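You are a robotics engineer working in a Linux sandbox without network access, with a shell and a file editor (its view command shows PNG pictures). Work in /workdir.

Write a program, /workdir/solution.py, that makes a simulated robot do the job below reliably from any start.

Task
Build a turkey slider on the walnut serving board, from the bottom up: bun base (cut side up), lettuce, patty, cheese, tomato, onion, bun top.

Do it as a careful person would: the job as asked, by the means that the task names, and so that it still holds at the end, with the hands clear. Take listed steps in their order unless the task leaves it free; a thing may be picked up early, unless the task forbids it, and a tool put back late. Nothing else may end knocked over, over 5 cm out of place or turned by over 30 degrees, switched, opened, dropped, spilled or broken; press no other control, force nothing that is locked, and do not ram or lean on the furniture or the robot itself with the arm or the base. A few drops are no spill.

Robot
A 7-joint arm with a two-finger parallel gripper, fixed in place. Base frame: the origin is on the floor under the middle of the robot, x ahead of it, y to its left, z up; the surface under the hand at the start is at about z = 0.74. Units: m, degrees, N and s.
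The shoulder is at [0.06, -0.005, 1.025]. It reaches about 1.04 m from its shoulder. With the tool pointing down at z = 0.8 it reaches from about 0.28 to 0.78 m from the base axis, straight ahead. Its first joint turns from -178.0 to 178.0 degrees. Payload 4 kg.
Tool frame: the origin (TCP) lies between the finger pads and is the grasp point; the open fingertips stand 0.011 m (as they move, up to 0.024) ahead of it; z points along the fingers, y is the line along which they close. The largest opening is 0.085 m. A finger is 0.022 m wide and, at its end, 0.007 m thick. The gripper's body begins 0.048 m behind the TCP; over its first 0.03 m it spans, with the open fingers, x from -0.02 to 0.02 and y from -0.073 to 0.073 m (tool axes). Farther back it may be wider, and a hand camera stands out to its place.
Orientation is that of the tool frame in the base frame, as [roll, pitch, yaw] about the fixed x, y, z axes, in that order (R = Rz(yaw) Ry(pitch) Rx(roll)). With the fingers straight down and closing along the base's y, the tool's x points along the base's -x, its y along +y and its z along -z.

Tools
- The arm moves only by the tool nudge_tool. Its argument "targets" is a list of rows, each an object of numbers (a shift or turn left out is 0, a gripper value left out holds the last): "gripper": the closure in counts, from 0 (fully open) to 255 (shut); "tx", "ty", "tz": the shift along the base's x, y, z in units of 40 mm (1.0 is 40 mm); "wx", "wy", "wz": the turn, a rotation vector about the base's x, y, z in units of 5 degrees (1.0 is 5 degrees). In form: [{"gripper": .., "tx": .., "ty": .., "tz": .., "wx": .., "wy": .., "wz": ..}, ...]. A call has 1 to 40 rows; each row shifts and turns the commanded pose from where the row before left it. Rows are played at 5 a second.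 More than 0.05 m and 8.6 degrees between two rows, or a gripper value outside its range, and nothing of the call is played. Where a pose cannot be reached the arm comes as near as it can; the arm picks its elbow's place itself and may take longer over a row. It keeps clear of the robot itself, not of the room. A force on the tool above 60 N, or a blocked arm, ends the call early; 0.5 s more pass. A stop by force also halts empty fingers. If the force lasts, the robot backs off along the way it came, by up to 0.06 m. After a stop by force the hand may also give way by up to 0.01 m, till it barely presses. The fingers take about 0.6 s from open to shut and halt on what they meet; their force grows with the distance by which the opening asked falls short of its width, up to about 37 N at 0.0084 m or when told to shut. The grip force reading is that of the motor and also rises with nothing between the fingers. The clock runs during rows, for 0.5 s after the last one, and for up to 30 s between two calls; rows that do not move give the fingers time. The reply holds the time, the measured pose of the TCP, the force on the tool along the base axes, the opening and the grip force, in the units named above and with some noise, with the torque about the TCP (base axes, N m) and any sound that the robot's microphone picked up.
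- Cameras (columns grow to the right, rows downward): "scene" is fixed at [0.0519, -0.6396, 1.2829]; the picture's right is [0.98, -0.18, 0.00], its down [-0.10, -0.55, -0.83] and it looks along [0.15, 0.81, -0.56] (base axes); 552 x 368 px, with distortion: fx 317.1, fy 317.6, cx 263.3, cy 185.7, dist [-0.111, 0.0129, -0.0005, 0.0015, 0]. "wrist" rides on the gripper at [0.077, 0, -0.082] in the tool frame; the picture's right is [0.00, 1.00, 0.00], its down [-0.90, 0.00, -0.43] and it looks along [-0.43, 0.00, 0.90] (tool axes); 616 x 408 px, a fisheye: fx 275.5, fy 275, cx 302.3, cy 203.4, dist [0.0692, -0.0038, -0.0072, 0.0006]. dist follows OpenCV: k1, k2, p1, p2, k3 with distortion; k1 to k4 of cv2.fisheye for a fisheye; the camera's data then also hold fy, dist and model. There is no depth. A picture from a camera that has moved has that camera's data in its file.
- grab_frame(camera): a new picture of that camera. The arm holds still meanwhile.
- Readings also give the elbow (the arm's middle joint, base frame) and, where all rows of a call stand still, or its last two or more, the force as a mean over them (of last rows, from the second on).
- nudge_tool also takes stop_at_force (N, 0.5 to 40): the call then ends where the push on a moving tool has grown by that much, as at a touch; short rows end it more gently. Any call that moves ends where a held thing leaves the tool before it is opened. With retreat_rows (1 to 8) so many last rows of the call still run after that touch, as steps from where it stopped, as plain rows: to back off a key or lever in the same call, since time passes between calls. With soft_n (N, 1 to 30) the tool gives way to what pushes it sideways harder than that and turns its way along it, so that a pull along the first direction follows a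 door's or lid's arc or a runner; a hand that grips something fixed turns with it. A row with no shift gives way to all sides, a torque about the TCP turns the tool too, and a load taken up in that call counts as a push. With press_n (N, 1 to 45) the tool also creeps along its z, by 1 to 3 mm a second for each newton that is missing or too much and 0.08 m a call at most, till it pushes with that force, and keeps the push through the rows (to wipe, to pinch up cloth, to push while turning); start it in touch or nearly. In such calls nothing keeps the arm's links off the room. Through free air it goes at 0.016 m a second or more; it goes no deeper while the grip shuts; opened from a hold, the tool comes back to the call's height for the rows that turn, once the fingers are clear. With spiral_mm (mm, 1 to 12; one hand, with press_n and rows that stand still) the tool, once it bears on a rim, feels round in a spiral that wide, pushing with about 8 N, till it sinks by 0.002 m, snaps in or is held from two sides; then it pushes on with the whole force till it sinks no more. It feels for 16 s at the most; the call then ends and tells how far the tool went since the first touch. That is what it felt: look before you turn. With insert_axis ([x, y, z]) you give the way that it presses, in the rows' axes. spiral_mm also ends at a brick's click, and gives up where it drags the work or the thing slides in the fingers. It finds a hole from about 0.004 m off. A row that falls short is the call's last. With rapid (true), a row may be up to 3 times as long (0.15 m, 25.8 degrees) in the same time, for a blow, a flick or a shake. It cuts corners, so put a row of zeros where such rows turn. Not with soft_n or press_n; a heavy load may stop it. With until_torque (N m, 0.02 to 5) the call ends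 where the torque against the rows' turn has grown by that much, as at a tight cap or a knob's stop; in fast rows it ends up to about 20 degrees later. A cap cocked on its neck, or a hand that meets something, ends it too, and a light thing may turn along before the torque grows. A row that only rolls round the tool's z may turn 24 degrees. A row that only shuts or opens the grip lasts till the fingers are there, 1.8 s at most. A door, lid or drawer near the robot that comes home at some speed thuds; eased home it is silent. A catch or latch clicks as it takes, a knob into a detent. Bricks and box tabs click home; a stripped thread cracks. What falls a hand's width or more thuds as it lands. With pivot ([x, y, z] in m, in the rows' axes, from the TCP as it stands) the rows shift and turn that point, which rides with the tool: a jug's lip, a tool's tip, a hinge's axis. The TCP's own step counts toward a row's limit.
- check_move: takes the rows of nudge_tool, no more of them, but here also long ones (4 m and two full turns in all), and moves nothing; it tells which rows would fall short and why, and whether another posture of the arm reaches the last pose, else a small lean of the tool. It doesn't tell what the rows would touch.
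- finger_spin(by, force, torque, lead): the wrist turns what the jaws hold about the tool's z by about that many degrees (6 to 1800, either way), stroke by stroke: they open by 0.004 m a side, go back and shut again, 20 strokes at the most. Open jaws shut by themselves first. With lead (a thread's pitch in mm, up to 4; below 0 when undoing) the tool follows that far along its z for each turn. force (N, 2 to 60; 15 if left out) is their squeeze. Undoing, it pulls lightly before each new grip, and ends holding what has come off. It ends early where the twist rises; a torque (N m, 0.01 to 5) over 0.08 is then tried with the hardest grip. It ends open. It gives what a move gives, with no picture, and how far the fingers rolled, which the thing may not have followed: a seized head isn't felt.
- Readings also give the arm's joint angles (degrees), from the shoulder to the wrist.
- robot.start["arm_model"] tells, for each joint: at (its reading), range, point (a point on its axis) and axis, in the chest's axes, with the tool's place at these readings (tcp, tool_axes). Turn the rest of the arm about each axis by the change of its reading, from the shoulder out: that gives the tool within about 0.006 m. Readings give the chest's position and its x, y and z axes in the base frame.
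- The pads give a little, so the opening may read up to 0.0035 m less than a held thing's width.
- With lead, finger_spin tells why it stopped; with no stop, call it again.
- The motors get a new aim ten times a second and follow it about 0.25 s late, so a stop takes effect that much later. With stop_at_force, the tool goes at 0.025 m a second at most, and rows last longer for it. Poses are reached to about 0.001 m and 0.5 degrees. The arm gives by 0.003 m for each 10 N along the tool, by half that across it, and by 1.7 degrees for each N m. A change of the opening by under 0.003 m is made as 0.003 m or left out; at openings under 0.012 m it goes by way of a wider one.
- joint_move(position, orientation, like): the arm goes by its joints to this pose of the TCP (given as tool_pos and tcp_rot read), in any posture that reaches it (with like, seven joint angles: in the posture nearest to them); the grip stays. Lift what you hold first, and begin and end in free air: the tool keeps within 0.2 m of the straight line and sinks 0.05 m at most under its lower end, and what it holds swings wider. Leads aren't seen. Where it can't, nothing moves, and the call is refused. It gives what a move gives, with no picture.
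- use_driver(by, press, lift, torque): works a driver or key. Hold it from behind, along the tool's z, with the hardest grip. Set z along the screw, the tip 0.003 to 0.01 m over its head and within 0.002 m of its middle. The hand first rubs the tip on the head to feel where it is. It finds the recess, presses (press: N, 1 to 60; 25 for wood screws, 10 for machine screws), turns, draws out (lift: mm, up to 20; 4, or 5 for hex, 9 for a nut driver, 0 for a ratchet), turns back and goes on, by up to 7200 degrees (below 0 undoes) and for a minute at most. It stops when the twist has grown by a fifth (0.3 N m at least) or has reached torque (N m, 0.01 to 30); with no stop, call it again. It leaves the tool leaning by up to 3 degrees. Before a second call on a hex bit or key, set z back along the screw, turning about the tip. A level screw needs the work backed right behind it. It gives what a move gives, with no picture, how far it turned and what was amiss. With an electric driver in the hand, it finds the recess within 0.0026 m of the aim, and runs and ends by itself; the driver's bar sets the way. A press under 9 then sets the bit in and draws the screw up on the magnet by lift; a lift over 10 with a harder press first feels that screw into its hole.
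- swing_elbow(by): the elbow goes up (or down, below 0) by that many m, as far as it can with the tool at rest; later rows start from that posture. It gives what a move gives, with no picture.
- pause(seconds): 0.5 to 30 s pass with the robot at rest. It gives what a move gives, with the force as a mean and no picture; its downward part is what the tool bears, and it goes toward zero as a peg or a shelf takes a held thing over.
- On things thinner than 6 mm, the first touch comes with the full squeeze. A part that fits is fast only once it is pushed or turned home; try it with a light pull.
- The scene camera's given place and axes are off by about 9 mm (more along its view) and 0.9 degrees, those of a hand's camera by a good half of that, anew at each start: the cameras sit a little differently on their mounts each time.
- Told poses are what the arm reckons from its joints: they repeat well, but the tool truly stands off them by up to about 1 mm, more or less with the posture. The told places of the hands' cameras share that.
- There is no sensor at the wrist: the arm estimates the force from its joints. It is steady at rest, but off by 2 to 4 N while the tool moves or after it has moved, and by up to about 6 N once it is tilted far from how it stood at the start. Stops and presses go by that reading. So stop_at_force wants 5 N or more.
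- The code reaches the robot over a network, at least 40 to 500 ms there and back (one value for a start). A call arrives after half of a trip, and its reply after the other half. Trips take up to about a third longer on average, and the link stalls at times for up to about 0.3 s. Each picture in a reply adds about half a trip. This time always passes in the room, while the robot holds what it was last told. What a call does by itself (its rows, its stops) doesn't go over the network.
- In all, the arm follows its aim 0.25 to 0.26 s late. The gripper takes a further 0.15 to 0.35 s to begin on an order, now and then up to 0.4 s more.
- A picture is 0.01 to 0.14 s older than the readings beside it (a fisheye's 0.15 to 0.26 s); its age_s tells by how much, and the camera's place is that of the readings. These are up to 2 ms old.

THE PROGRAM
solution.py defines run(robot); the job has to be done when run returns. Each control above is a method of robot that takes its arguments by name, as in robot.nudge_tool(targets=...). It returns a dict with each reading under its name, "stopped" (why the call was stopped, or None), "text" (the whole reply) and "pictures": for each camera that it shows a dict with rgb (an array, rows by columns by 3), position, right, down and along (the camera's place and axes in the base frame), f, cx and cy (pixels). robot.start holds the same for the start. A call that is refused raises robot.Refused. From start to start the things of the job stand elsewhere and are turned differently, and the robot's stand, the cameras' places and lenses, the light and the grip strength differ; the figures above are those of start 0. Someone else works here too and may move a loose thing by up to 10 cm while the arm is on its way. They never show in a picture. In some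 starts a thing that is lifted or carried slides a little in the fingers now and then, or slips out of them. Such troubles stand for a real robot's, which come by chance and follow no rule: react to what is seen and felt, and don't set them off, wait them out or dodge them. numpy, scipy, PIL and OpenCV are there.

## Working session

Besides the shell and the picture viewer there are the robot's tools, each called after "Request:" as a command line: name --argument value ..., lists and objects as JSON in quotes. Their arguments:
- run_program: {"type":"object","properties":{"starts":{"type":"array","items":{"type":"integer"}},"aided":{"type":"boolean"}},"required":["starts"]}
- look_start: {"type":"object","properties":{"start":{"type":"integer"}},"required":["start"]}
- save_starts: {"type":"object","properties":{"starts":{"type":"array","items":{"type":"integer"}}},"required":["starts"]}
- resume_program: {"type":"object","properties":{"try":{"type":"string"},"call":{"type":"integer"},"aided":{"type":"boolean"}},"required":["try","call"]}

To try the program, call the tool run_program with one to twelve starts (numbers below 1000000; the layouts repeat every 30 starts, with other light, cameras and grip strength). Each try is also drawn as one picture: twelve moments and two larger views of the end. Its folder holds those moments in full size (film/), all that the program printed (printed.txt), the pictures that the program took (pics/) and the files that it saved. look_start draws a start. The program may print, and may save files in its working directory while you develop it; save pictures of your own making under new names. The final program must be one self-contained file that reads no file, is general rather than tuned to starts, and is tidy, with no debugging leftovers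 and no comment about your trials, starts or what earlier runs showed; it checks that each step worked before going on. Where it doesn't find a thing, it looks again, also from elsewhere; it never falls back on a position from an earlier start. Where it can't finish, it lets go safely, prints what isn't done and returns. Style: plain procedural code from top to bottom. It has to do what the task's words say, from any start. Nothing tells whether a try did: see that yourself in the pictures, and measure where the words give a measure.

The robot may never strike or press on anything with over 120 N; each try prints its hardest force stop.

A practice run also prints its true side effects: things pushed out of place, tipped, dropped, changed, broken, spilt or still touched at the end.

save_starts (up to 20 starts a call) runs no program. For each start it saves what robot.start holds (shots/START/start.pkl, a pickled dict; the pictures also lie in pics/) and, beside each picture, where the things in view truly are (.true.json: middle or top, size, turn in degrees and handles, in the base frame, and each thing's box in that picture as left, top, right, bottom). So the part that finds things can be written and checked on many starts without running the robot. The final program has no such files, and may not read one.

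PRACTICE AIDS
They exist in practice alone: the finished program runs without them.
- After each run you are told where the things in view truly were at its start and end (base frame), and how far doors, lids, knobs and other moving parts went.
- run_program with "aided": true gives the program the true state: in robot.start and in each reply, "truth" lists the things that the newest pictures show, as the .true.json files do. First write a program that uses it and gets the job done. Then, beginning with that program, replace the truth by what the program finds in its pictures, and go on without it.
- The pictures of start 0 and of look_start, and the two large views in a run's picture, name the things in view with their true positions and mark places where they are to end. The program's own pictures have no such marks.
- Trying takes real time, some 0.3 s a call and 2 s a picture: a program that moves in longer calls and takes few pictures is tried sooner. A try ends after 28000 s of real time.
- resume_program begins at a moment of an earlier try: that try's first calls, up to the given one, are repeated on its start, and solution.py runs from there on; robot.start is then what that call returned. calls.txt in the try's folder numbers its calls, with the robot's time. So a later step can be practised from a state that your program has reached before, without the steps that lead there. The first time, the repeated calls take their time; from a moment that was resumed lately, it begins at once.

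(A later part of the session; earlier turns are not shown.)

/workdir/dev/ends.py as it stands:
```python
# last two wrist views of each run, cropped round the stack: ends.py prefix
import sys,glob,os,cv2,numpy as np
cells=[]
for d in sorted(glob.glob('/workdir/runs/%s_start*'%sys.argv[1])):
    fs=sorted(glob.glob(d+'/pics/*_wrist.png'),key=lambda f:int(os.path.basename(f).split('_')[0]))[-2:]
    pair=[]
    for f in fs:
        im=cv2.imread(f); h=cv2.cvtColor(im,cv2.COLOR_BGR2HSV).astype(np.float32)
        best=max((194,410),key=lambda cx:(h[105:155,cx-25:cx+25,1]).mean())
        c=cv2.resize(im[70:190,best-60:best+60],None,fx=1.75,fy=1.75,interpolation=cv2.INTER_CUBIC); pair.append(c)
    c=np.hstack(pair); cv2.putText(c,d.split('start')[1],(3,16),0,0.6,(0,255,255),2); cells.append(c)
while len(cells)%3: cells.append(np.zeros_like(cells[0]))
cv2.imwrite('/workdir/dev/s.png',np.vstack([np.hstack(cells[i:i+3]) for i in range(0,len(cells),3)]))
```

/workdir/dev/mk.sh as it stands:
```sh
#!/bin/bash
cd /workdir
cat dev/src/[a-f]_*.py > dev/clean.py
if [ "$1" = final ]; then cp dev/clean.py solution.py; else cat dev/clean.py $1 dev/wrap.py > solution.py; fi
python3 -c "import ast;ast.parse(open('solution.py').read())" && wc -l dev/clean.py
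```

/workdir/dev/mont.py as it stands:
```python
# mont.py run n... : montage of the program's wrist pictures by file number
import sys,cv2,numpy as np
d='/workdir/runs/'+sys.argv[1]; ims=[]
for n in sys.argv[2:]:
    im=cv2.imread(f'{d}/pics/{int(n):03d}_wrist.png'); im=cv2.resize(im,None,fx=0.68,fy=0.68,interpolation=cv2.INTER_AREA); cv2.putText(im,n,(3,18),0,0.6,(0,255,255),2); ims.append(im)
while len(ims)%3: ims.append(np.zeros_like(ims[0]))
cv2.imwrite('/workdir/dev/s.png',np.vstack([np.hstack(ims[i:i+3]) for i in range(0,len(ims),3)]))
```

View /workdir/dev/s.png

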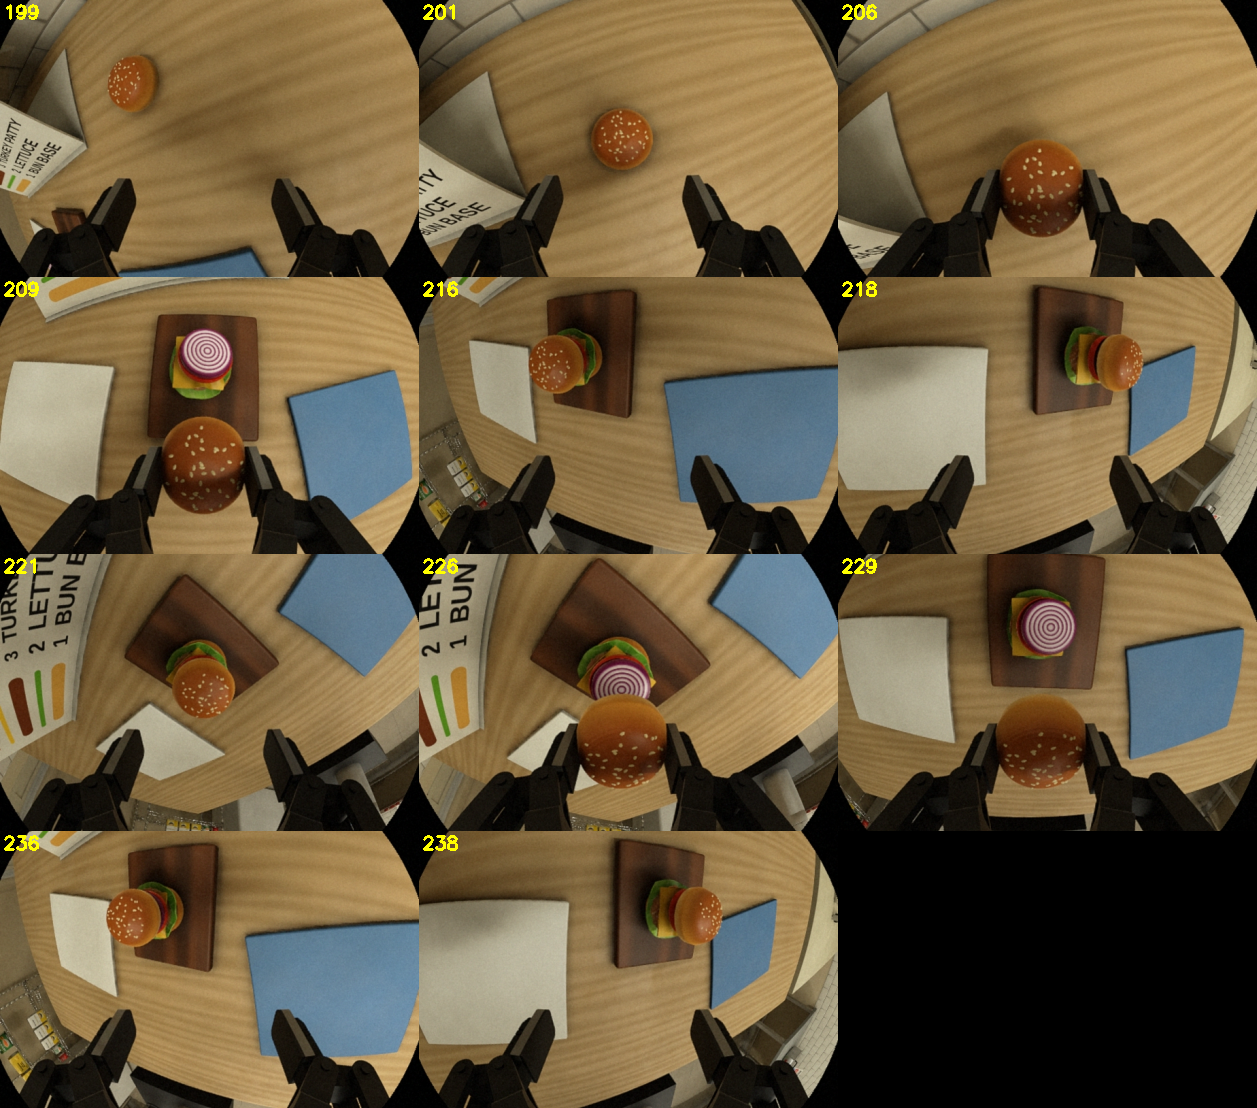

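Request:
run_program --starts '[234,235,236,237,238,239,1001,2002,3003,4004,5005,6006]'

```text
start 234: the program ran to its end; ended at 369 s after 185 calls; force stops 0; side effects: none; picture: runs/022_start234/film.png
truly, at the start (base frame, m): bun base middle [0.566, 0.424, 0.758]; lettuce leaf middle [0.465, 0.35, 0.75], its own corners [[0.436, 0.375, 0.751], [0.444, 0.32, 0.751], [0.494, 0.326, 0.751], [0.488, 0.381, 0.751]], 100% lying open; fried turkey patty middle [0.594, -0.172, 0.756]; cheese slice middle [0.531, -0.288, 0.75], its own corners [[0.496, -0.274, 0.75], [0.518, -0.323, 0.75], [0.567, -0.302, 0.75], [0.545, -0.252, 0.75]], 100% lying open; tomato slice middle [0.591, 0.323, 0.753]; red onion slice middle [0.755, -0.359, 0.744]; bun top middle [0.682, -0.018, 0.752]; walnut serving board middle [0.516, 0.048, 0.748], turned 60.0 degrees; prep board middle [0.566, -0.226, 0.744], turned -74.0 degrees; prep board middle [0.523, 0.315, 0.744], turned -73.0 degrees
truly, at the end (base frame, m): bun base middle [0.516, 0.048, 0.765]; lettuce leaf middle [0.515, 0.051, 0.774], its own corners [[0.487, 0.078, 0.775], [0.492, 0.023, 0.776], [0.541, 0.025, 0.775], [0.539, 0.081, 0.776]], 100% lying open; fried turkey patty middle [0.515, 0.049, 0.781]; cheese slice middle [0.518, 0.041, 0.791], its own corners [[0.495, 0.012, 0.789], [0.548, 0.021, 0.79], [0.54, 0.071, 0.791], [0.488, 0.06, 0.791]], 96% lying open; tomato slice middle [0.517, 0.047, 0.8]; bun top middle [0.516, 0.047, 0.825]; walnut serving board middle [0.516, 0.048, 0.748], turned 60.0 degrees; prep board middle [0.523, 0.316, 0.744], turned -73.0 degrees; prep board middle [0.566, -0.226, 0.744], turned -74.0 degrees
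The slider is built.

start 235: the program ran to its end; ended at 438 s after 185 calls; force stops 0; side effects: none; picture: runs/022_start235/film.png
truly, at the start (base frame, m): bun base middle [0.47, 0.023, 0.749]; lettuce leaf middle [0.535, 0.364, 0.75], its own corners [[0.512, 0.395, 0.751], [0.507, 0.339, 0.751], [0.556, 0.334, 0.751], [0.564, 0.389, 0.751]], 100% lying open; fried turkey patty middle [0.511, -0.146, 0.756]; cheese slice middle [0.527, -0.274, 0.75], its own corners [[0.494, -0.253, 0.75], [0.506, -0.306, 0.75], [0.559, -0.294, 0.75], [0.547, -0.241, 0.75]], 100% lying open; tomato slice middle [0.666, 0.423, 0.753]; red onion slice middle [0.603, -0.125, 0.753]; bun top middle [0.741, -0.184, 0.752]; walnut serving board middle [0.676, 0.059, 0.748], turned -77.0 degrees; prep board middle [0.572, -0.22, 0.744], turned -85.0 degrees
truly, at the end (base frame, m): bun base middle [0.678, 0.06, 0.765]; lettuce leaf middle [0.677, 0.059, 0.774], its own corners [[0.648, 0.084, 0.775], [0.656, 0.029, 0.777], [0.706, 0.035, 0.775], [0.699, 0.09, 0.776]], 100% lying open; fried turkey patty middle [0.678, 0.06, 0.781]; cheese slice middle [0.677, 0.061, 0.792], its own corners [[0.648, 0.084, 0.794], [0.653, 0.033, 0.79], [0.707, 0.039, 0.795], [0.702, 0.089, 0.793]], 100% lying open; tomato slice middle [0.677, 0.06, 0.799]; bun top middle [0.678, 0.058, 0.823]; walnut serving board middle [0.676, 0.059, 0.748], turned -77.0 degrees; prep board middle [0.572, -0.219, 0.744], turned -85.0 degrees; recipe card middle [0.881, 0.113, 0.873], turned -91.0 degrees; prep board middle [0.582, 0.317, 0.744], turned -86.0 degrees
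The slider is built.

start 236: the program ran to its end; ended at 361 s after 185 calls; force stops 0; side effects: none; picture: runs/022_start236/film.png
truly, at the start (base frame, m): bun base middle [0.681, -0.051, 0.749]; lettuce leaf middle [0.599, 0.318, 0.75], its own corners [[0.581, 0.352, 0.751], [0.567, 0.298, 0.751], [0.615, 0.285, 0.751], [0.631, 0.339, 0.751]], 100% lying open; fried turkey patty middle [0.501, -0.158, 0.756]; cheese slice middle [0.522, -0.296, 0.75], its own corners [[0.488, -0.28, 0.75], [0.506, -0.33, 0.75], [0.557, -0.312, 0.75], [0.538, -0.261, 0.75]], 100% lying open; tomato slice middle [0.726, 0.134, 0.752]; red onion slice middle [0.692, 0.029, 0.744]; bun top middle [0.615, -0.292, 0.761]; walnut serving board middle [0.545, 0.025, 0.748], turned 89.0 degrees; prep board middle [0.639, 0.264, 0.744], turned -95.0 degrees; prep board middle [0.561, -0.236, 0.744], turned -78.0 degrees; recipe card middle [0.893, 0.031, 0.873], turned -85.0 degrees
truly, at the end (base frame, m): bun base middle [0.547, 0.026, 0.765]; lettuce leaf middle [0.547, 0.026, 0.774], its own corners [[0.519, 0.053, 0.774], [0.524, -0.002, 0.776], [0.574, 0.001, 0.776], [0.571, 0.056, 0.776]], 100% lying open; fried turkey patty middle [0.547, 0.027, 0.781]; cheese slice middle [0.545, 0.025, 0.792], its own corners [[0.521, -0.002, 0.792], [0.574, 0.003, 0.795], [0.57, 0.053, 0.794], [0.516, 0.049, 0.79]], 100% lying open; tomato slice middle [0.546, 0.024, 0.799]; bun top middle [0.548, 0.025, 0.824]; walnut serving board middle [0.545, 0.025, 0.748], turned 89.0 degrees; prep board middle [0.561, -0.236, 0.744], turned -78.0 degrees; recipe card middle [0.893, 0.031, 0.873], turned -85.0 degrees; prep board middle [0.639, 0.265, 0.744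], turned -95.0 degrees
The slider is built.

start 237: the program ran to its end; ended at 388 s after 185 calls; force stops 0; side effects: none; picture: runs/022_start237/film.png
truly, at the start (base frame, m): bun base middle [0.59, 0.195, 0.758]; lettuce leaf middle [0.527, 0.321, 0.75], its own corners [[0.497, 0.345, 0.751], [0.506, 0.29, 0.751], [0.555, 0.297, 0.751], [0.549, 0.353, 0.751]], 100% lying open; fried turkey patty middle [0.705, 0.051, 0.747]; cheese slice middle [0.498, -0.36, 0.75], its own corners [[0.461, -0.354, 0.75], [0.493, -0.397, 0.75], [0.536, -0.365, 0.75], [0.504, -0.321, 0.75]], 100% lying open; tomato slice middle [0.667, 0.27, 0.753]; red onion slice middle [0.653, -0.059, 0.744]; bun top middle [0.655, -0.295, 0.757]; walnut serving board middle [0.466, -0.028, 0.748], turned -158.0 degrees; prep board middle [0.585, 0.287, 0.744], turned -72.0 degrees
truly, at the end (base frame, m): bun base middle [0.465, -0.023, 0.765]; lettuce leaf middle [0.466, -0.038, 0.773], its own corners [[0.442, -0.008, 0.775], [0.44, -0.064, 0.774], [0.49, -0.067, 0.774], [0.493, -0.012, 0.773]], 100% lying open; fried turkey patty middle [0.467, -0.028, 0.781]; cheese slice middle [0.468, -0.029, 0.79], its own corners [[0.438, -0.051, 0.787], [0.491, -0.057, 0.791], [0.498, -0.009, 0.787], [0.444, 0.0, 0.789]], 100% lying open; tomato slice middle [0.466, -0.026, 0.8]; bun top middle [0.466, -0.023, 0.824]; walnut serving board middle [0.466, -0.028, 0.748], turned -158.0 degrees; prep board middle [0.585, 0.287, 0.744], turned -72.0 degrees; prep board middle [0.518, -0.292, 0.744], turned -61.0 degrees
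The slider is built.

start 238: the program ran to its end; ended at 421 s after 200 calls; force stops 0; side effects: none; picture: runs/022_start238/film.png
truly, at the start (base frame, m): bun base middle [0.638, 0.315, 0.758]; lettuce leaf middle [0.497, 0.38, 0.75], its own corners [[0.471, 0.409, 0.751], [0.473, 0.353, 0.751], [0.523, 0.353, 0.751], [0.523, 0.409, 0.751]], 100% lying open; fried turkey patty middle [0.655, 0.055, 0.747]; cheese slice middle [0.537, -0.28, 0.75], its own corners [[0.51, -0.253, 0.75], [0.511, -0.307, 0.75], [0.565, -0.306, 0.75], [0.564, -0.252, 0.75]], 100% lying open; tomato slice middle [0.555, 0.448, 0.753]; red onion slice middle [0.677, -0.216, 0.753]; bun top middle [0.705, -0.12, 0.757]; walnut serving board middle [0.493, 0.037, 0.748], turned 57.0 degrees; prep board middle [0.551, 0.339, 0.744], turned -80.0 degrees; recipe card middle [0.888, 0.125, 0.873], turned -87.0 degrees; prep board middle [0.593, -0.236, 0.744], turned -97.0 degrees
truly, at the end (base frame, m): bun base middle [0.493, 0.037, 0.765]; lettuce leaf middle [0.493, 0.037, 0.774], its own corners [[0.464, 0.062, 0.774], [0.471, 0.007, 0.776], [0.521, 0.012, 0.774], [0.516, 0.067, 0.777]], 100% lying open; fried turkey patty middle [0.494, 0.036, 0.781]; cheese slice middle [0.494, 0.036, 0.792], its own corners [[0.47, 0.009, 0.792], [0.523, 0.014, 0.793], [0.518, 0.064, 0.795], [0.464, 0.059, 0.793]], 100% lying open; tomato slice middle [0.495, 0.037, 0.8]; bun top middle [0.497, 0.032, 0.824]; walnut serving board middle [0.493, 0.037, 0.748], turned 57.0 degrees; prep board middle [0.592, -0.237, 0.744], turned -97.0 degrees
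The slider is built.

start 239: the program ran to its end; ended at 391 s after 185 calls; force stops 0; side effects: none; picture: runs/022_start239/film.png
truly, at the start (base frame, m): bun base middle [0.612, 0.303, 0.755]; lettuce leaf middle [0.538, 0.482, 0.75], its own corners [[0.518, 0.515, 0.751], [0.508, 0.46, 0.751], [0.557, 0.451, 0.751], [0.568, 0.505, 0.751]], 100% lying open; fried turkey patty middle [0.738, 0.09, 0.747]; cheese slice middle [0.484, -0.158, 0.75], its own corners [[0.448, -0.144, 0.75], [0.47, -0.193, 0.75], [0.52, -0.172, 0.75], [0.498, -0.122, 0.75]], 100% lying open; tomato slice middle [0.625, 0.127, 0.745]; red onion slice middle [0.423, 0.004, 0.751]; bun top middle [0.609, -0.068, 0.761]; walnut serving board middle [0.46, 0.181, 0.748], turned -91.0 degrees; prep board middle [0.582, 0.432, 0.744], turned -91.0 degrees
truly, at the end (base frame, m): bun base middle [0.461, 0.182, 0.765]; lettuce leaf middle [0.464, 0.178, 0.774], its own corners [[0.478, 0.213, 0.777], [0.43, 0.187, 0.78], [0.451, 0.144, 0.777], [0.501, 0.168, 0.777]], 100% lying open; fried turkey patty middle [0.465, 0.177, 0.781]; cheese slice middle [0.459, 0.183, 0.791], its own corners [[0.424, 0.194, 0.792], [0.446, 0.149, 0.793], [0.494, 0.172, 0.796], [0.473, 0.218, 0.792]], 100% lying open; tomato slice middle [0.46, 0.184, 0.799]; bun top middle [0.46, 0.181, 0.823]; walnut serving board middle [0.46, 0.181, 0.748], turned -91.0 degrees; prep board middle [0.522, -0.097, 0.744], turned -76.0 degrees; prep board middle [0.582, 0.432, 0.744], turned -91.0 degrees
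The slider is built.

start 1001: the program ran to its end; ended at 458 s after 225 calls; force stops 0; side effects: none; picture: runs/022_start1001/film.png
truly, at the start (base frame, m): bun base middle [0.665, -0.063, 0.749]; lettuce leaf middle [0.548, 0.254, 0.75], its own corners [[0.523, 0.283, 0.751], [0.523, 0.227, 0.751], [0.573, 0.226, 0.751], [0.575, 0.282, 0.751]], 100% lying open; fried turkey patty middle [0.424, -0.161, 0.747]; cheese slice middle [0.488, -0.358, 0.75], its own corners [[0.471, -0.324, 0.75], [0.454, -0.375, 0.75], [0.505, -0.393, 0.75], [0.523, -0.341, 0.75]], 100% lying open; tomato slice middle [0.721, 0.04, 0.745]; red onion slice middle [0.695, -0.271, 0.751]; bun top middle [0.588, -0.236, 0.761]; walnut serving board middle [0.514, -0.011, 0.748], turned -172.0 degrees; prep board middle [0.555, -0.336, 0.744], turned -117.0 degrees
truly, at the end (base frame, m): bun base middle [0.514, -0.012, 0.765]; lettuce leaf middle [0.514, -0.013, 0.774], its own corners [[0.49, 0.017, 0.774], [0.488, -0.038, 0.777], [0.537, -0.041, 0.776], [0.541, 0.014, 0.777]], 100% lying open; fried turkey patty middle [0.514, -0.012, 0.781]; cheese slice middle [0.514, -0.012, 0.791], its own corners [[0.488, 0.015, 0.788], [0.487, -0.038, 0.789], [0.541, -0.037, 0.791], [0.541, 0.013, 0.792]], 100% lying open; tomato slice middle [0.514, -0.013, 0.8]; bun top middle [0.513, -0.01, 0.824]; walnut serving board middle [0.514, -0.011, 0.748], turned -172.0 degrees; prep board middle [0.601, 0.212, 0.744], turned -81.0 degrees
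The slider is built.

start 2002: the program ran to its end; ended at 500 s after 264 calls; force stops 0; side effects: none; picture: runs/022_start2002/film.png
truly, at the start (base frame, m): bun base middle [0.532, 0.327, 0.758]; lettuce leaf middle [0.527, 0.44, 0.75], its own corners [[0.524, 0.478, 0.751], [0.491, 0.433, 0.751], [0.531, 0.403, 0.751], [0.565, 0.447, 0.751]], 100% lying open; fried turkey patty middle [0.394, -0.011, 0.747]; cheese slice middle [0.564, -0.206, 0.75], its own corners [[0.532, -0.185, 0.75], [0.543, -0.238, 0.75], [0.596, -0.228, 0.75], [0.585, -0.174, 0.75]], 100% lying open; tomato slice middle [0.629, 0.458, 0.753]; red onion slice middle [0.509, 0.13, 0.744]; bun top middle [0.692, -0.245, 0.761]; walnut serving board middle [0.679, 0.131, 0.748], turned 179.0 degrees; prep board middle [0.611, -0.153, 0.744], turned -87.0 degrees
truly, at the end (base frame, m): bun base middle [0.679, 0.13, 0.765]; lettuce leaf middle [0.68, 0.128, 0.775], its own corners [[0.7, 0.161, 0.776], [0.649, 0.143, 0.781], [0.661, 0.098, 0.777], [0.713, 0.112, 0.78]], 100% lying open; fried turkey patty middle [0.68, 0.128, 0.781]; cheese slice middle [0.678, 0.131, 0.791], its own corners [[0.647, 0.15, 0.793], [0.658, 0.1, 0.791], [0.711, 0.112, 0.793], [0.7, 0.163, 0.791]], 100% lying open; tomato slice middle [0.678, 0.131, 0.798]; bun top middle [0.68, 0.13, 0.822]; walnut serving board middle [0.679, 0.131, 0.748], turned 179.0 degrees; prep board middle [0.544, 0.377, 0.744], turned -117.0 degrees; recipe card middle [0.891, 0.079, 0.873], turned -91.0 degrees; prep board middle [0.611, -0.155, 0.744], turned -87.0 degrees
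The slider is built.

start 3003: the program ran to its end; ended at 387 s after 185 calls; force stops 0; side effects: none; picture: runs/022_start3003/film.png
truly, at the start (base frame, m): bun base middle [0.47, -0.122, 0.758]; lettuce leaf middle [0.522, 0.325, 0.75], its own corners [[0.505, 0.359, 0.751], [0.491, 0.305, 0.751], [0.539, 0.292, 0.751], [0.555, 0.345, 0.751]], 100% lying open; fried turkey patty middle [0.628, -0.312, 0.754]; cheese slice middle [0.497, -0.26, 0.75], its own corners [[0.463, -0.242, 0.75], [0.479, -0.293, 0.75], [0.531, -0.278, 0.75], [0.514, -0.225, 0.75]], 100% lying open; tomato slice middle [0.606, -0.023, 0.745]; red onion slice middle [0.698, 0.067, 0.744]; bun top middle [0.597, -0.111, 0.761]; walnut serving board middle [0.418, 0.041, 0.748], turned 22.0 degrees; prep board middle [0.537, -0.202, 0.744], turned -80.0 degrees
truly, at the end (base frame, m): bun base middle [0.419, 0.04, 0.765]; lettuce leaf middle [0.421, 0.036, 0.775], its own corners [[0.444, 0.067, 0.775], [0.39, 0.054, 0.779], [0.398, 0.007, 0.778], [0.452, 0.017, 0.78]], 100% lying open; fried turkey patty middle [0.421, 0.037, 0.781]; cheese slice middle [0.419, 0.04, 0.791], its own corners [[0.395, 0.012, 0.793], [0.449, 0.018, 0.793], [0.443, 0.068, 0.795], [0.389, 0.063, 0.791]], 100% lying open; tomato slice middle [0.42, 0.04, 0.799]; bun top middle [0.419, 0.04, 0.823]; walnut serving board middle [0.418, 0.041, 0.748], turned 22.0 degrees; prep board middle [0.536, -0.203, 0.744], turned -81.0 degrees; prep board middle [0.563, 0.271, 0.744], turned -95.0 degrees
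The slider is built.

start 4004: the program ran to its end; ended at 412 s after 185 calls; force stops 0; side effects: none; picture: runs/022_start4004/film.png
truly, at the start (base frame, m): bun base middle [0.442, 0.425, 0.755]; lettuce leaf middle [0.509, 0.515, 0.75], its own corners [[0.488, 0.548, 0.751], [0.479, 0.493, 0.751], [0.528, 0.484, 0.751], [0.539, 0.538, 0.751]], 100% lying open; fried turkey patty middle [0.723, 0.147, 0.753]; cheese slice middle [0.575, -0.031, 0.75], its own corners [[0.544, -0.009, 0.75], [0.552, -0.062, 0.75], [0.606, -0.054, 0.75], [0.597, 0.0, 0.75]], 100% lying open; tomato slice middle [0.602, 0.411, 0.753]; red onion slice middle [0.707, 0.253, 0.744]; bun top middle [0.734, -0.036, 0.759]; walnut serving board middle [0.523, 0.241, 0.748], turned -179.0 degrees; prep board middle [0.624, 0.02, 0.744], turned -89.0 degrees
truly, at the end (base frame, m): bun base middle [0.524, 0.242, 0.765]; lettuce leaf middle [0.526, 0.239, 0.775], its own corners [[0.536, 0.275, 0.777], [0.491, 0.244, 0.779], [0.517, 0.203, 0.777], [0.563, 0.233, 0.779]], 100% lying open; fried turkey patty middle [0.526, 0.238, 0.781]; cheese slice middle [0.522, 0.242, 0.791], its own corners [[0.486, 0.252, 0.79], [0.51, 0.207, 0.793], [0.558, 0.233, 0.795], [0.534, 0.278, 0.793]], 100% lying open; tomato slice middle [0.523, 0.243, 0.799]; bun top middle [0.524, 0.242, 0.823]; walnut serving board middle [0.523, 0.241, 0.748], turned -179.0 degrees; prep board middle [0.554, 0.466, 0.744], turned -91.0 degrees; prep board middle [0.624, 0.02, 0.744], turned -89.0 degrees
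The slider is built.

start 5005: the program ran to its end; ended at 406 s after 196 calls; force stops 0; side effects: none; picture: runs/022_start5005/film.png
truly, at the start (base frame, m): bun base middle [0.47, 0.023, 0.749]; lettuce leaf middle [0.535, 0.364, 0.75], its own corners [[0.512, 0.395, 0.751], [0.507, 0.339, 0.751], [0.556, 0.334, 0.751], [0.564, 0.389, 0.751]], 100% lying open; fried turkey patty middle [0.511, -0.146, 0.756]; cheese slice middle [0.527, -0.274, 0.75], its own corners [[0.494, -0.253, 0.75], [0.506, -0.306, 0.75], [0.559, -0.294, 0.75], [0.547, -0.241, 0.75]], 100% lying open; tomato slice middle [0.666, 0.423, 0.753]; red onion slice middle [0.603, -0.125, 0.753]; bun top middle [0.741, -0.184, 0.752]; walnut serving board middle [0.676, 0.059, 0.748], turned -77.0 degrees; prep board middle [0.572, -0.22, 0.744], turned -85.0 degrees
truly, at the end (base frame, m): bun base middle [0.676, 0.058, 0.765]; lettuce leaf middle [0.677, 0.059, 0.774], its own corners [[0.649, 0.086, 0.775], [0.654, 0.03, 0.776], [0.704, 0.034, 0.774], [0.7, 0.089, 0.777]], 100% lying open; fried turkey patty middle [0.676, 0.058, 0.781]; cheese slice middle [0.674, 0.064, 0.79], its own corners [[0.645, 0.086, 0.788], [0.651, 0.036, 0.79], [0.704, 0.041, 0.789], [0.698, 0.093, 0.786]], 100% lying open; tomato slice middle [0.676, 0.059, 0.799]; bun top middle [0.678, 0.055, 0.823]; walnut serving board middle [0.676, 0.059, 0.748], turned -77.0 degrees; prep board middle [0.582, 0.318, 0.744], turned -86.0 degrees; recipe card middle [0.881, 0.113, 0.873], turned -91.0 degrees; prep board middle [0.574, -0.22, 0.744], turned -85.0 degrees
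The slider is built.

start 6006: the program ran to its end; ended at 460 s after 185 calls; force stops 0; side effects: none; picture: runs/022_start6006/film.png
truly, at the start (base frame, m): bun base middle [0.45, 0.222, 0.755]; lettuce leaf middle [0.509, 0.325, 0.75], its own corners [[0.487, 0.356, 0.751], [0.482, 0.301, 0.751], [0.531, 0.295, 0.751], [0.538, 0.35, 0.751]], 100% lying open; fried turkey patty middle [0.565, -0.362, 0.756]; cheese slice middle [0.484, -0.308, 0.75], its own corners [[0.456, -0.282, 0.75], [0.459, -0.336, 0.75], [0.513, -0.334, 0.75], [0.511, -0.279, 0.75]], 100% lying open; tomato slice middle [0.61, 0.198, 0.753]; red onion slice middle [0.709, -0.011, 0.744]; bun top middle [0.585, -0.243, 0.761]; walnut serving board middle [0.518, -0.022, 0.748], turned -118.0 degrees; prep board middle [0.539, -0.263, 0.744], turned -96.0 degrees
truly, at the end (base frame, m): bun base middle [0.518, -0.021, 0.765]; lettuce leaf middle [0.518, -0.021, 0.774], its own corners [[0.493, 0.008, 0.774], [0.492, -0.047, 0.774], [0.542, -0.049, 0.774], [0.544, 0.006, 0.776]], 100% lying open; fried turkey patty middle [0.519, -0.02, 0.781]; cheese slice middle [0.518, -0.022, 0.79], its own corners [[0.489, 0.001, 0.789], [0.492, -0.049, 0.789], [0.546, -0.047, 0.79], [0.543, 0.006, 0.789]], 100% lying open; tomato slice middle [0.52, -0.019, 0.799]; bun top middle [0.52, -0.016, 0.823]; walnut serving board middle [0.518, -0.022, 0.748], turned -118.0 degrees; prep board middle [0.559, 0.276, 0.744], turned -86.0 degrees; prep board middle [0.539, -0.263, 0.744], turned -96.0 degrees
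The slider is built.
```

```bash
cd /workdir && cmp solution.py dev/final_020.py && echo same && timeout 100 python3 dev/ends.py 022; for s in 235 238 1001 2002 5005; do echo $s; awk '{printf "%s", substr($4,1,1)}' runs/022_start$s/calls.txt; echo;  ls runs/022_start$s/pics | grep wrist.png | cut -c1-3 | tr '\n' ' '; echo; done
```

```text
same
235
nnjgjgjgjgjgjgngngngngngngngnnnngngnnnnnngngngngnnnnngnnnngngnnnnnngngngngngnnnngngnnnnnngngngngnnnnngnnnngngnnnnnngngngngngnnnngngnnnnnngngngngngnnnngngnnnnnngngngngngnnnngngnnnnnngngn
000 005 007 010 012 015 017 020 022 025 027 031 033 036 042 045 054 057 059 062 070 076 079 087 090 092 094 097 103 106 114 116 119 121 128 134 136 144 147 149 151 153 159 161 169 171 174 176 178 184 186 194 196 198 200 202 208 210 218 220 
238
nnjgjgjgjgjgjgngngngngngngngnnnngngnnnnnngngngngnnnnngnnnngngnnnnnngngngngngnnnngngnnnnnngngngngnnnnngnnnngngngnnnnngnnnngngnnnnnngngngngngnnnngngnnnnnngngngngngnnnngngnnnnnngngngngngnnnngngnnnnnngngn
000 005 007 010 012 015 017 020 022 025 027 030 032 035 041 044 053 055 058 060 068 074 077 085 088 090 092 095 101 103 111 114 116 118 125 131 133 136 143 148 151 158 161 163 165 167 173 175 183 185 188 190 192 197 200 207 209 212 214 216 221 224 231 233 
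1001
nnjgjgjgjgjgjgngngngngngngngnnnngngnnnnnngngngngnnnnngnnnngngnnnnnngngngngngnnnngngnnnnnngngngngnnnnngnnnngngnnnnnngngnnjgjgjgjgjgjgngngnnnnngnnnngngnnnnnngngngngngnnnngngnnnnnngngngngngnnnngngnnnnnngngngngngnnnngngnnnnnngngn
000 005 007 010 012 015 017 020 022 025 027 030 032 035 041 044 053 055 058 060 068 074 077 085 088 090 092 095 101 103 112 114 116 119 126 132 134 142 144 149 151 153 156 158 160 162 165 171 177 179 187 189 191 194 196 201 204 211 213 216 218 220 226 228 236 238 240 242 244 250 252 260 262 
2002
nnjgjgjgjgjgjgngngngngngngngnnnngngnnnnnngngngngnnnnngnnnngngnnnnnngngngngngnnnngngnnnnnngngngnnnngngnggnnnnnnnjgjgjgjgjgjgngngnnnnngnnnngngnnnnnngngngngngnnnngngnnnnnngngngngnnnnngnnnngngnnnnnngngngngngnnnngngnnnnnngngngngngnnnngngnnnnnngngngngngnnnngngnnnnnngngn
000 005 007 010 012 015 017 020 022 025 027 030 032 035 041 044 053 055 058 060 068 074 077 085 088 090 092 095 101 103 111 114 116 122 124 126 127 138 140 143 145 147 149 152 154 161 166 169 176 179 181 183 185 191 193 201 203 205 207 214 219 222 229 231 234 236 238 243 246 253 255 257 260 262 267 269 277 279 281 283 285 291 293 300 302 
5005
nnjgjgjgjgjgjgngngngngngngngnnnngngnnnnnngngngngnnnnngnnnngngnnnnnngngngngngnnnngngngngnnnngngnnnnnngngngngnnnnngnnnngngnnnnnngngngngngnnnngngnnnnnngngngngngnnnngngnnnnnngngngngngnnnngngnnnnnngngn
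000 005 007 010 012 015 017 020 022 025 027 030 032 035 041 044 053 056 058 061 069 075 078 086 089 091 093 096 102 104 106 109 115 117 125 127 130 132 139 145 147 155 157 159 162 164 169 172 179 182 184 186 188 194 196 204 206 208 210 212 218 220 228 230 
```

View /workdir/dev/s.png

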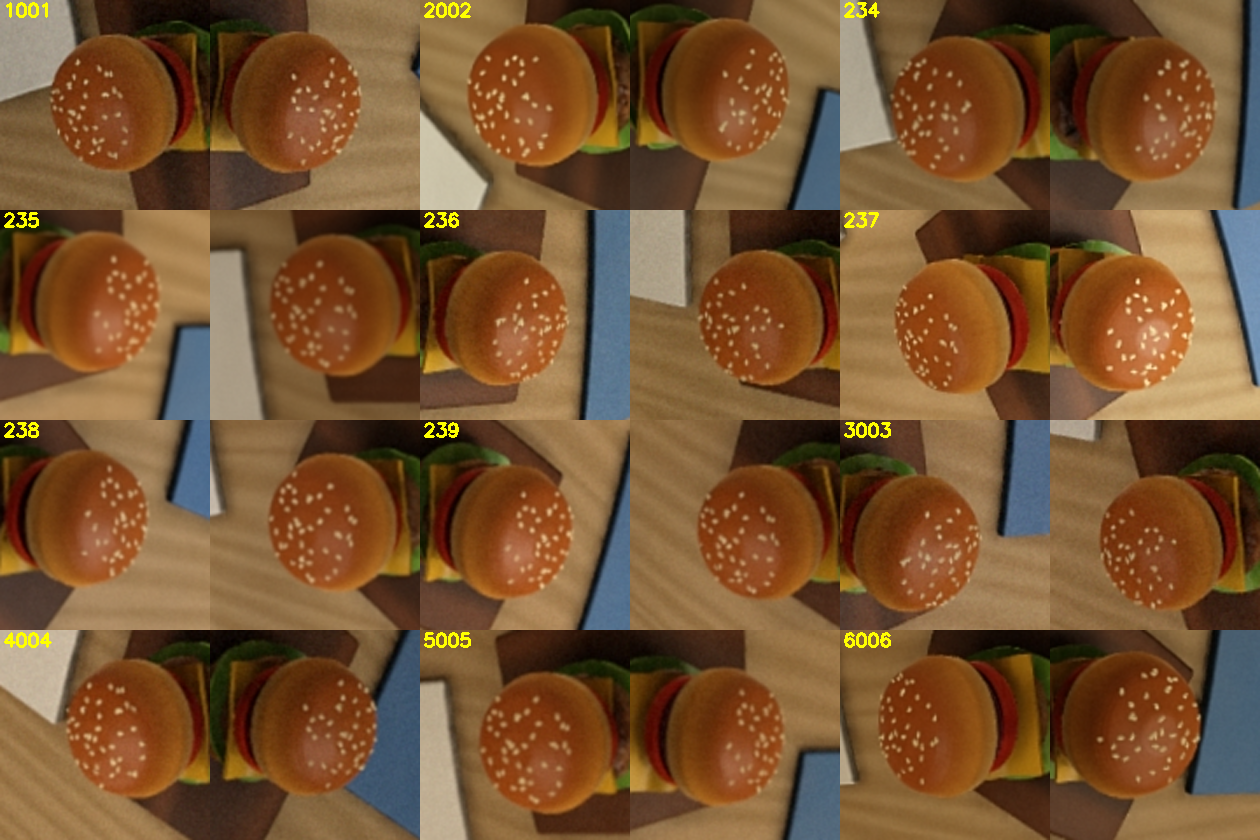

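```bash
cd /workdir && python3 dev/mont.py 022_start2002 085 088 090 101 103 111 114 116 122 124 126 127 154 166 176 179 191 201 && cp dev/s.png dev/s1.png && python3 dev/mont.py 022_start1001 126 132 134 142 144 149 162 165 171 177 187 189
```

```text
(no output)
```

View /workdir/dev/s1.png

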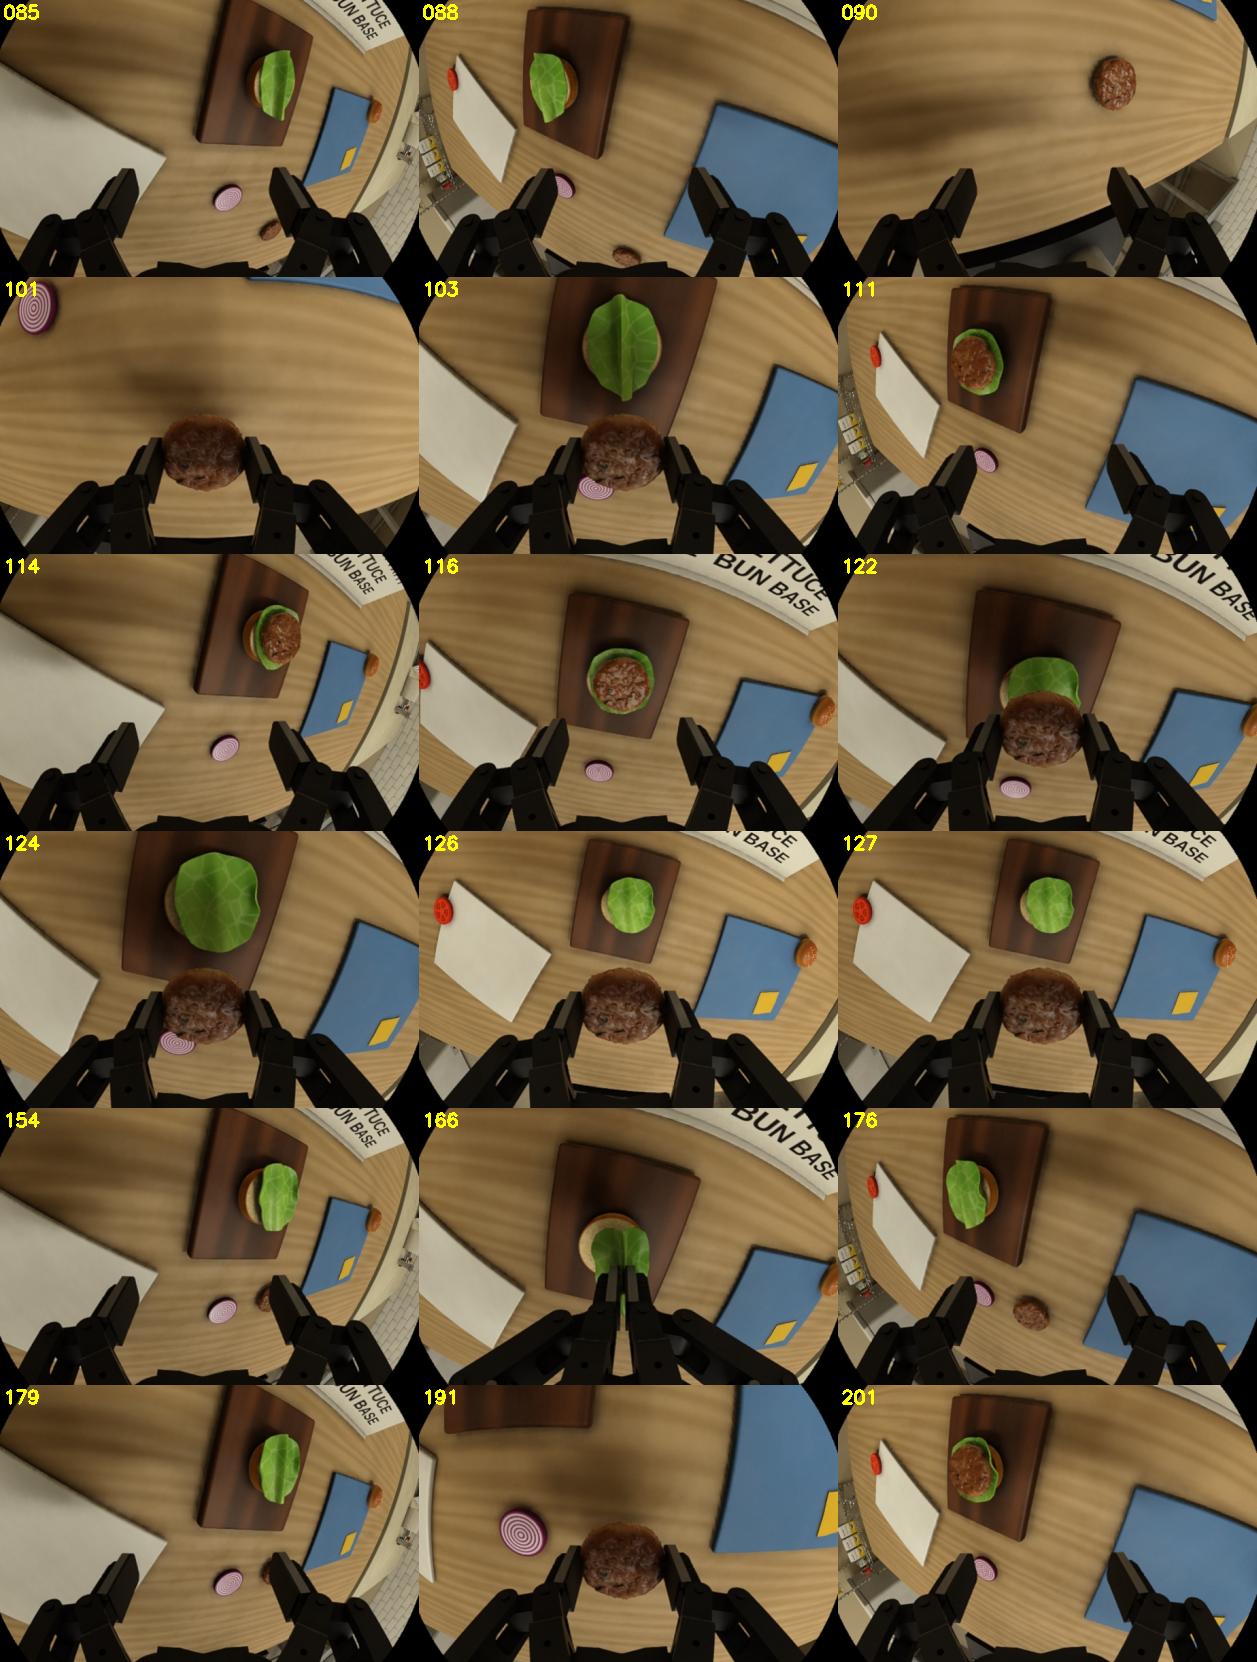

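View /workdir/dev/s.png

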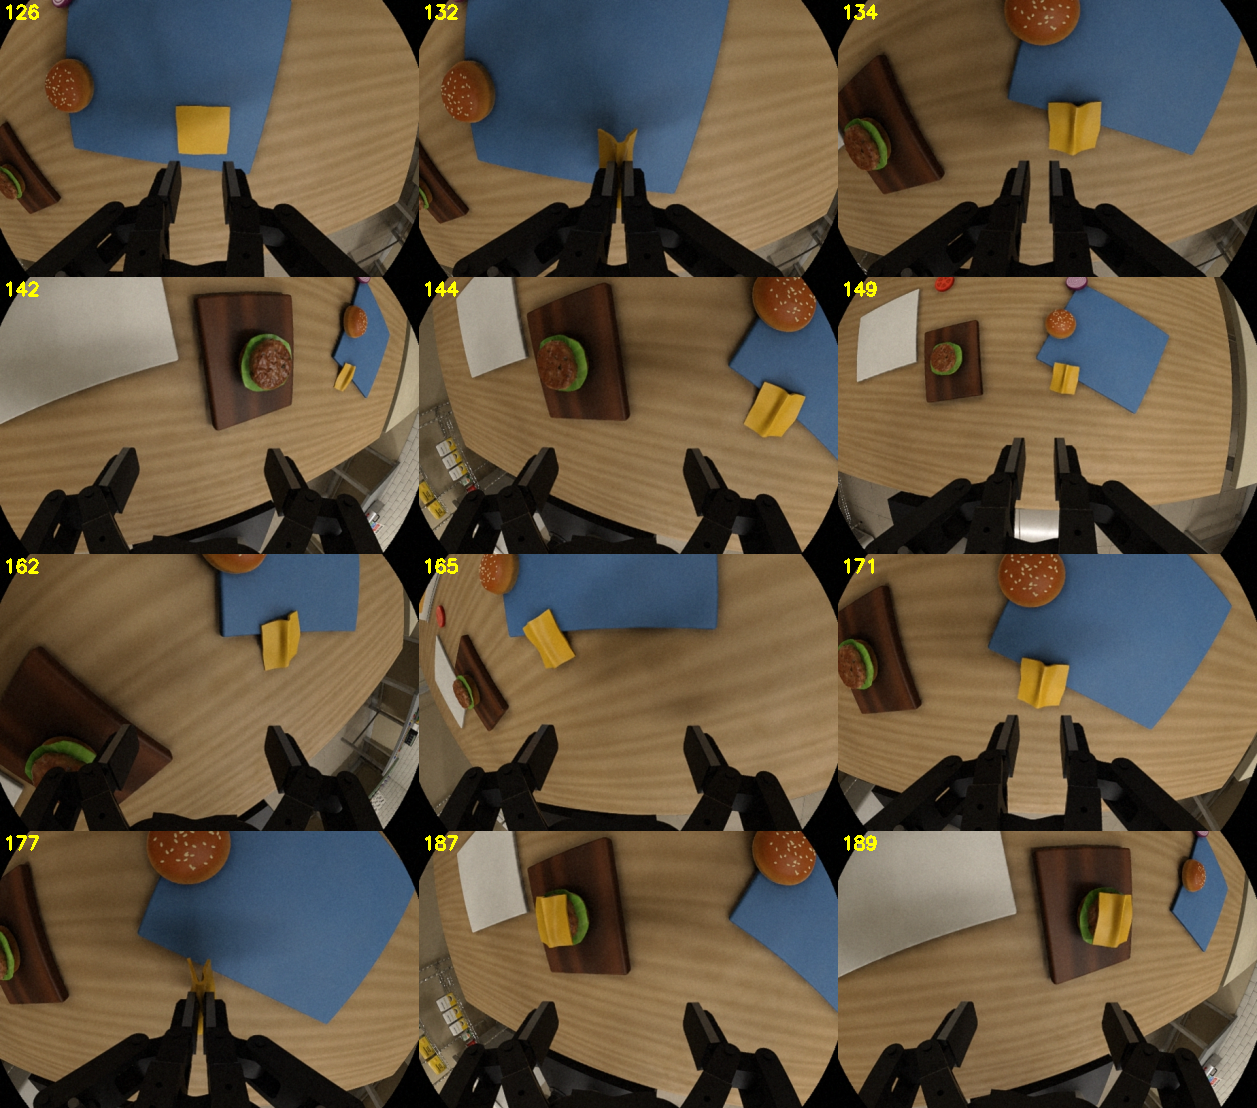

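```bash
cd /workdir && python3 dev/mont.py 022_start238 131 133 136 143 148 151 && cp dev/s.png dev/s1.png && python3 dev/mont.py 022_start5005 096 102 104 106 109 115 && python3 -c "
import cv2,numpy as np
cv2.imwrite('dev/s.png',np.vstack([cv2.imread('dev/s1.png'),cv2.imread('dev/s.png')]))" && cat dev/x0.py && dev/mk.sh dev/x0.py && cat dev/sheetstat.py | head -40
```

```text
1151 dev/clean.py
import sys,re,glob,pickle,numpy as np
rows=[]
for d in sorted(sum([glob.glob('/workdir/runs/%s_start*'%a) for a in sys.argv[1:]],[])):
    L=open(d+'/log.txt').read().split('\n'); TU=eval(L[0][5:]) if L[0].startswith('TUNE {') else {}
    base=None; cur=None; last=''
    for l in L:
        if ' nudge ' in l: last=l
        m=re.search(r'measure bun base.*TRUE (\[.*?\])',l)
        if m: base=np.array(eval(m.group(1)))
        m=re.search(r'still_held -> (\w+) \{name:(lettuce|cheese) pitch:(\S+).*TRUE (\[.*?\]) top (\S+) (\S+) TRUEOFF (\[.*\])',l)
        if m:
            w,f=re.search(r' w (\S+) (\S+)',last).groups(); t=TU.get(m.group(2),{})
            cur='%-7s h%2.0f o%2.0f mid%d %-6s p%-2s w%.1f F%4.1f held %s off %s'%(m.group(2),t.get('h',0)*1000,t.get('open',0)*1000,len(t.get('mid',[]))>0,d.split('/')[-1].replace('_start','/')[1:],m.group(3),float(w)*1000,float(f),m.group(6),(np.array(eval(m.group(7)))*1000).round().astype(int))
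            if m.group(1)=='False': rows.append(cur+' LOST'); cur=None
        m=re.search(r'measure (lettuce|cheese) .*share:(\S+)\} TRUE (\[.*?\]) top (\S+) (\S+)',l) or re.search(r'measure (lettuce|cheese) .*()TRUE (\[.*?\]) top (\S+) (\S+)',l)
        if m and cur:
            c=np.array(eval(m.group(3))); rows.append(cur+' -> d%4.1f ridge %2.0f open %s share %s'%(np.hypot(*(c-base)[:2])*1000,(float(m.group(4))-(0.773 if m.group(1)=='lettuce' else 0.789))*1000,m.group(5),m.group(2)[:4])); cur=None
print('\n'.join(sorted(rows)))
```

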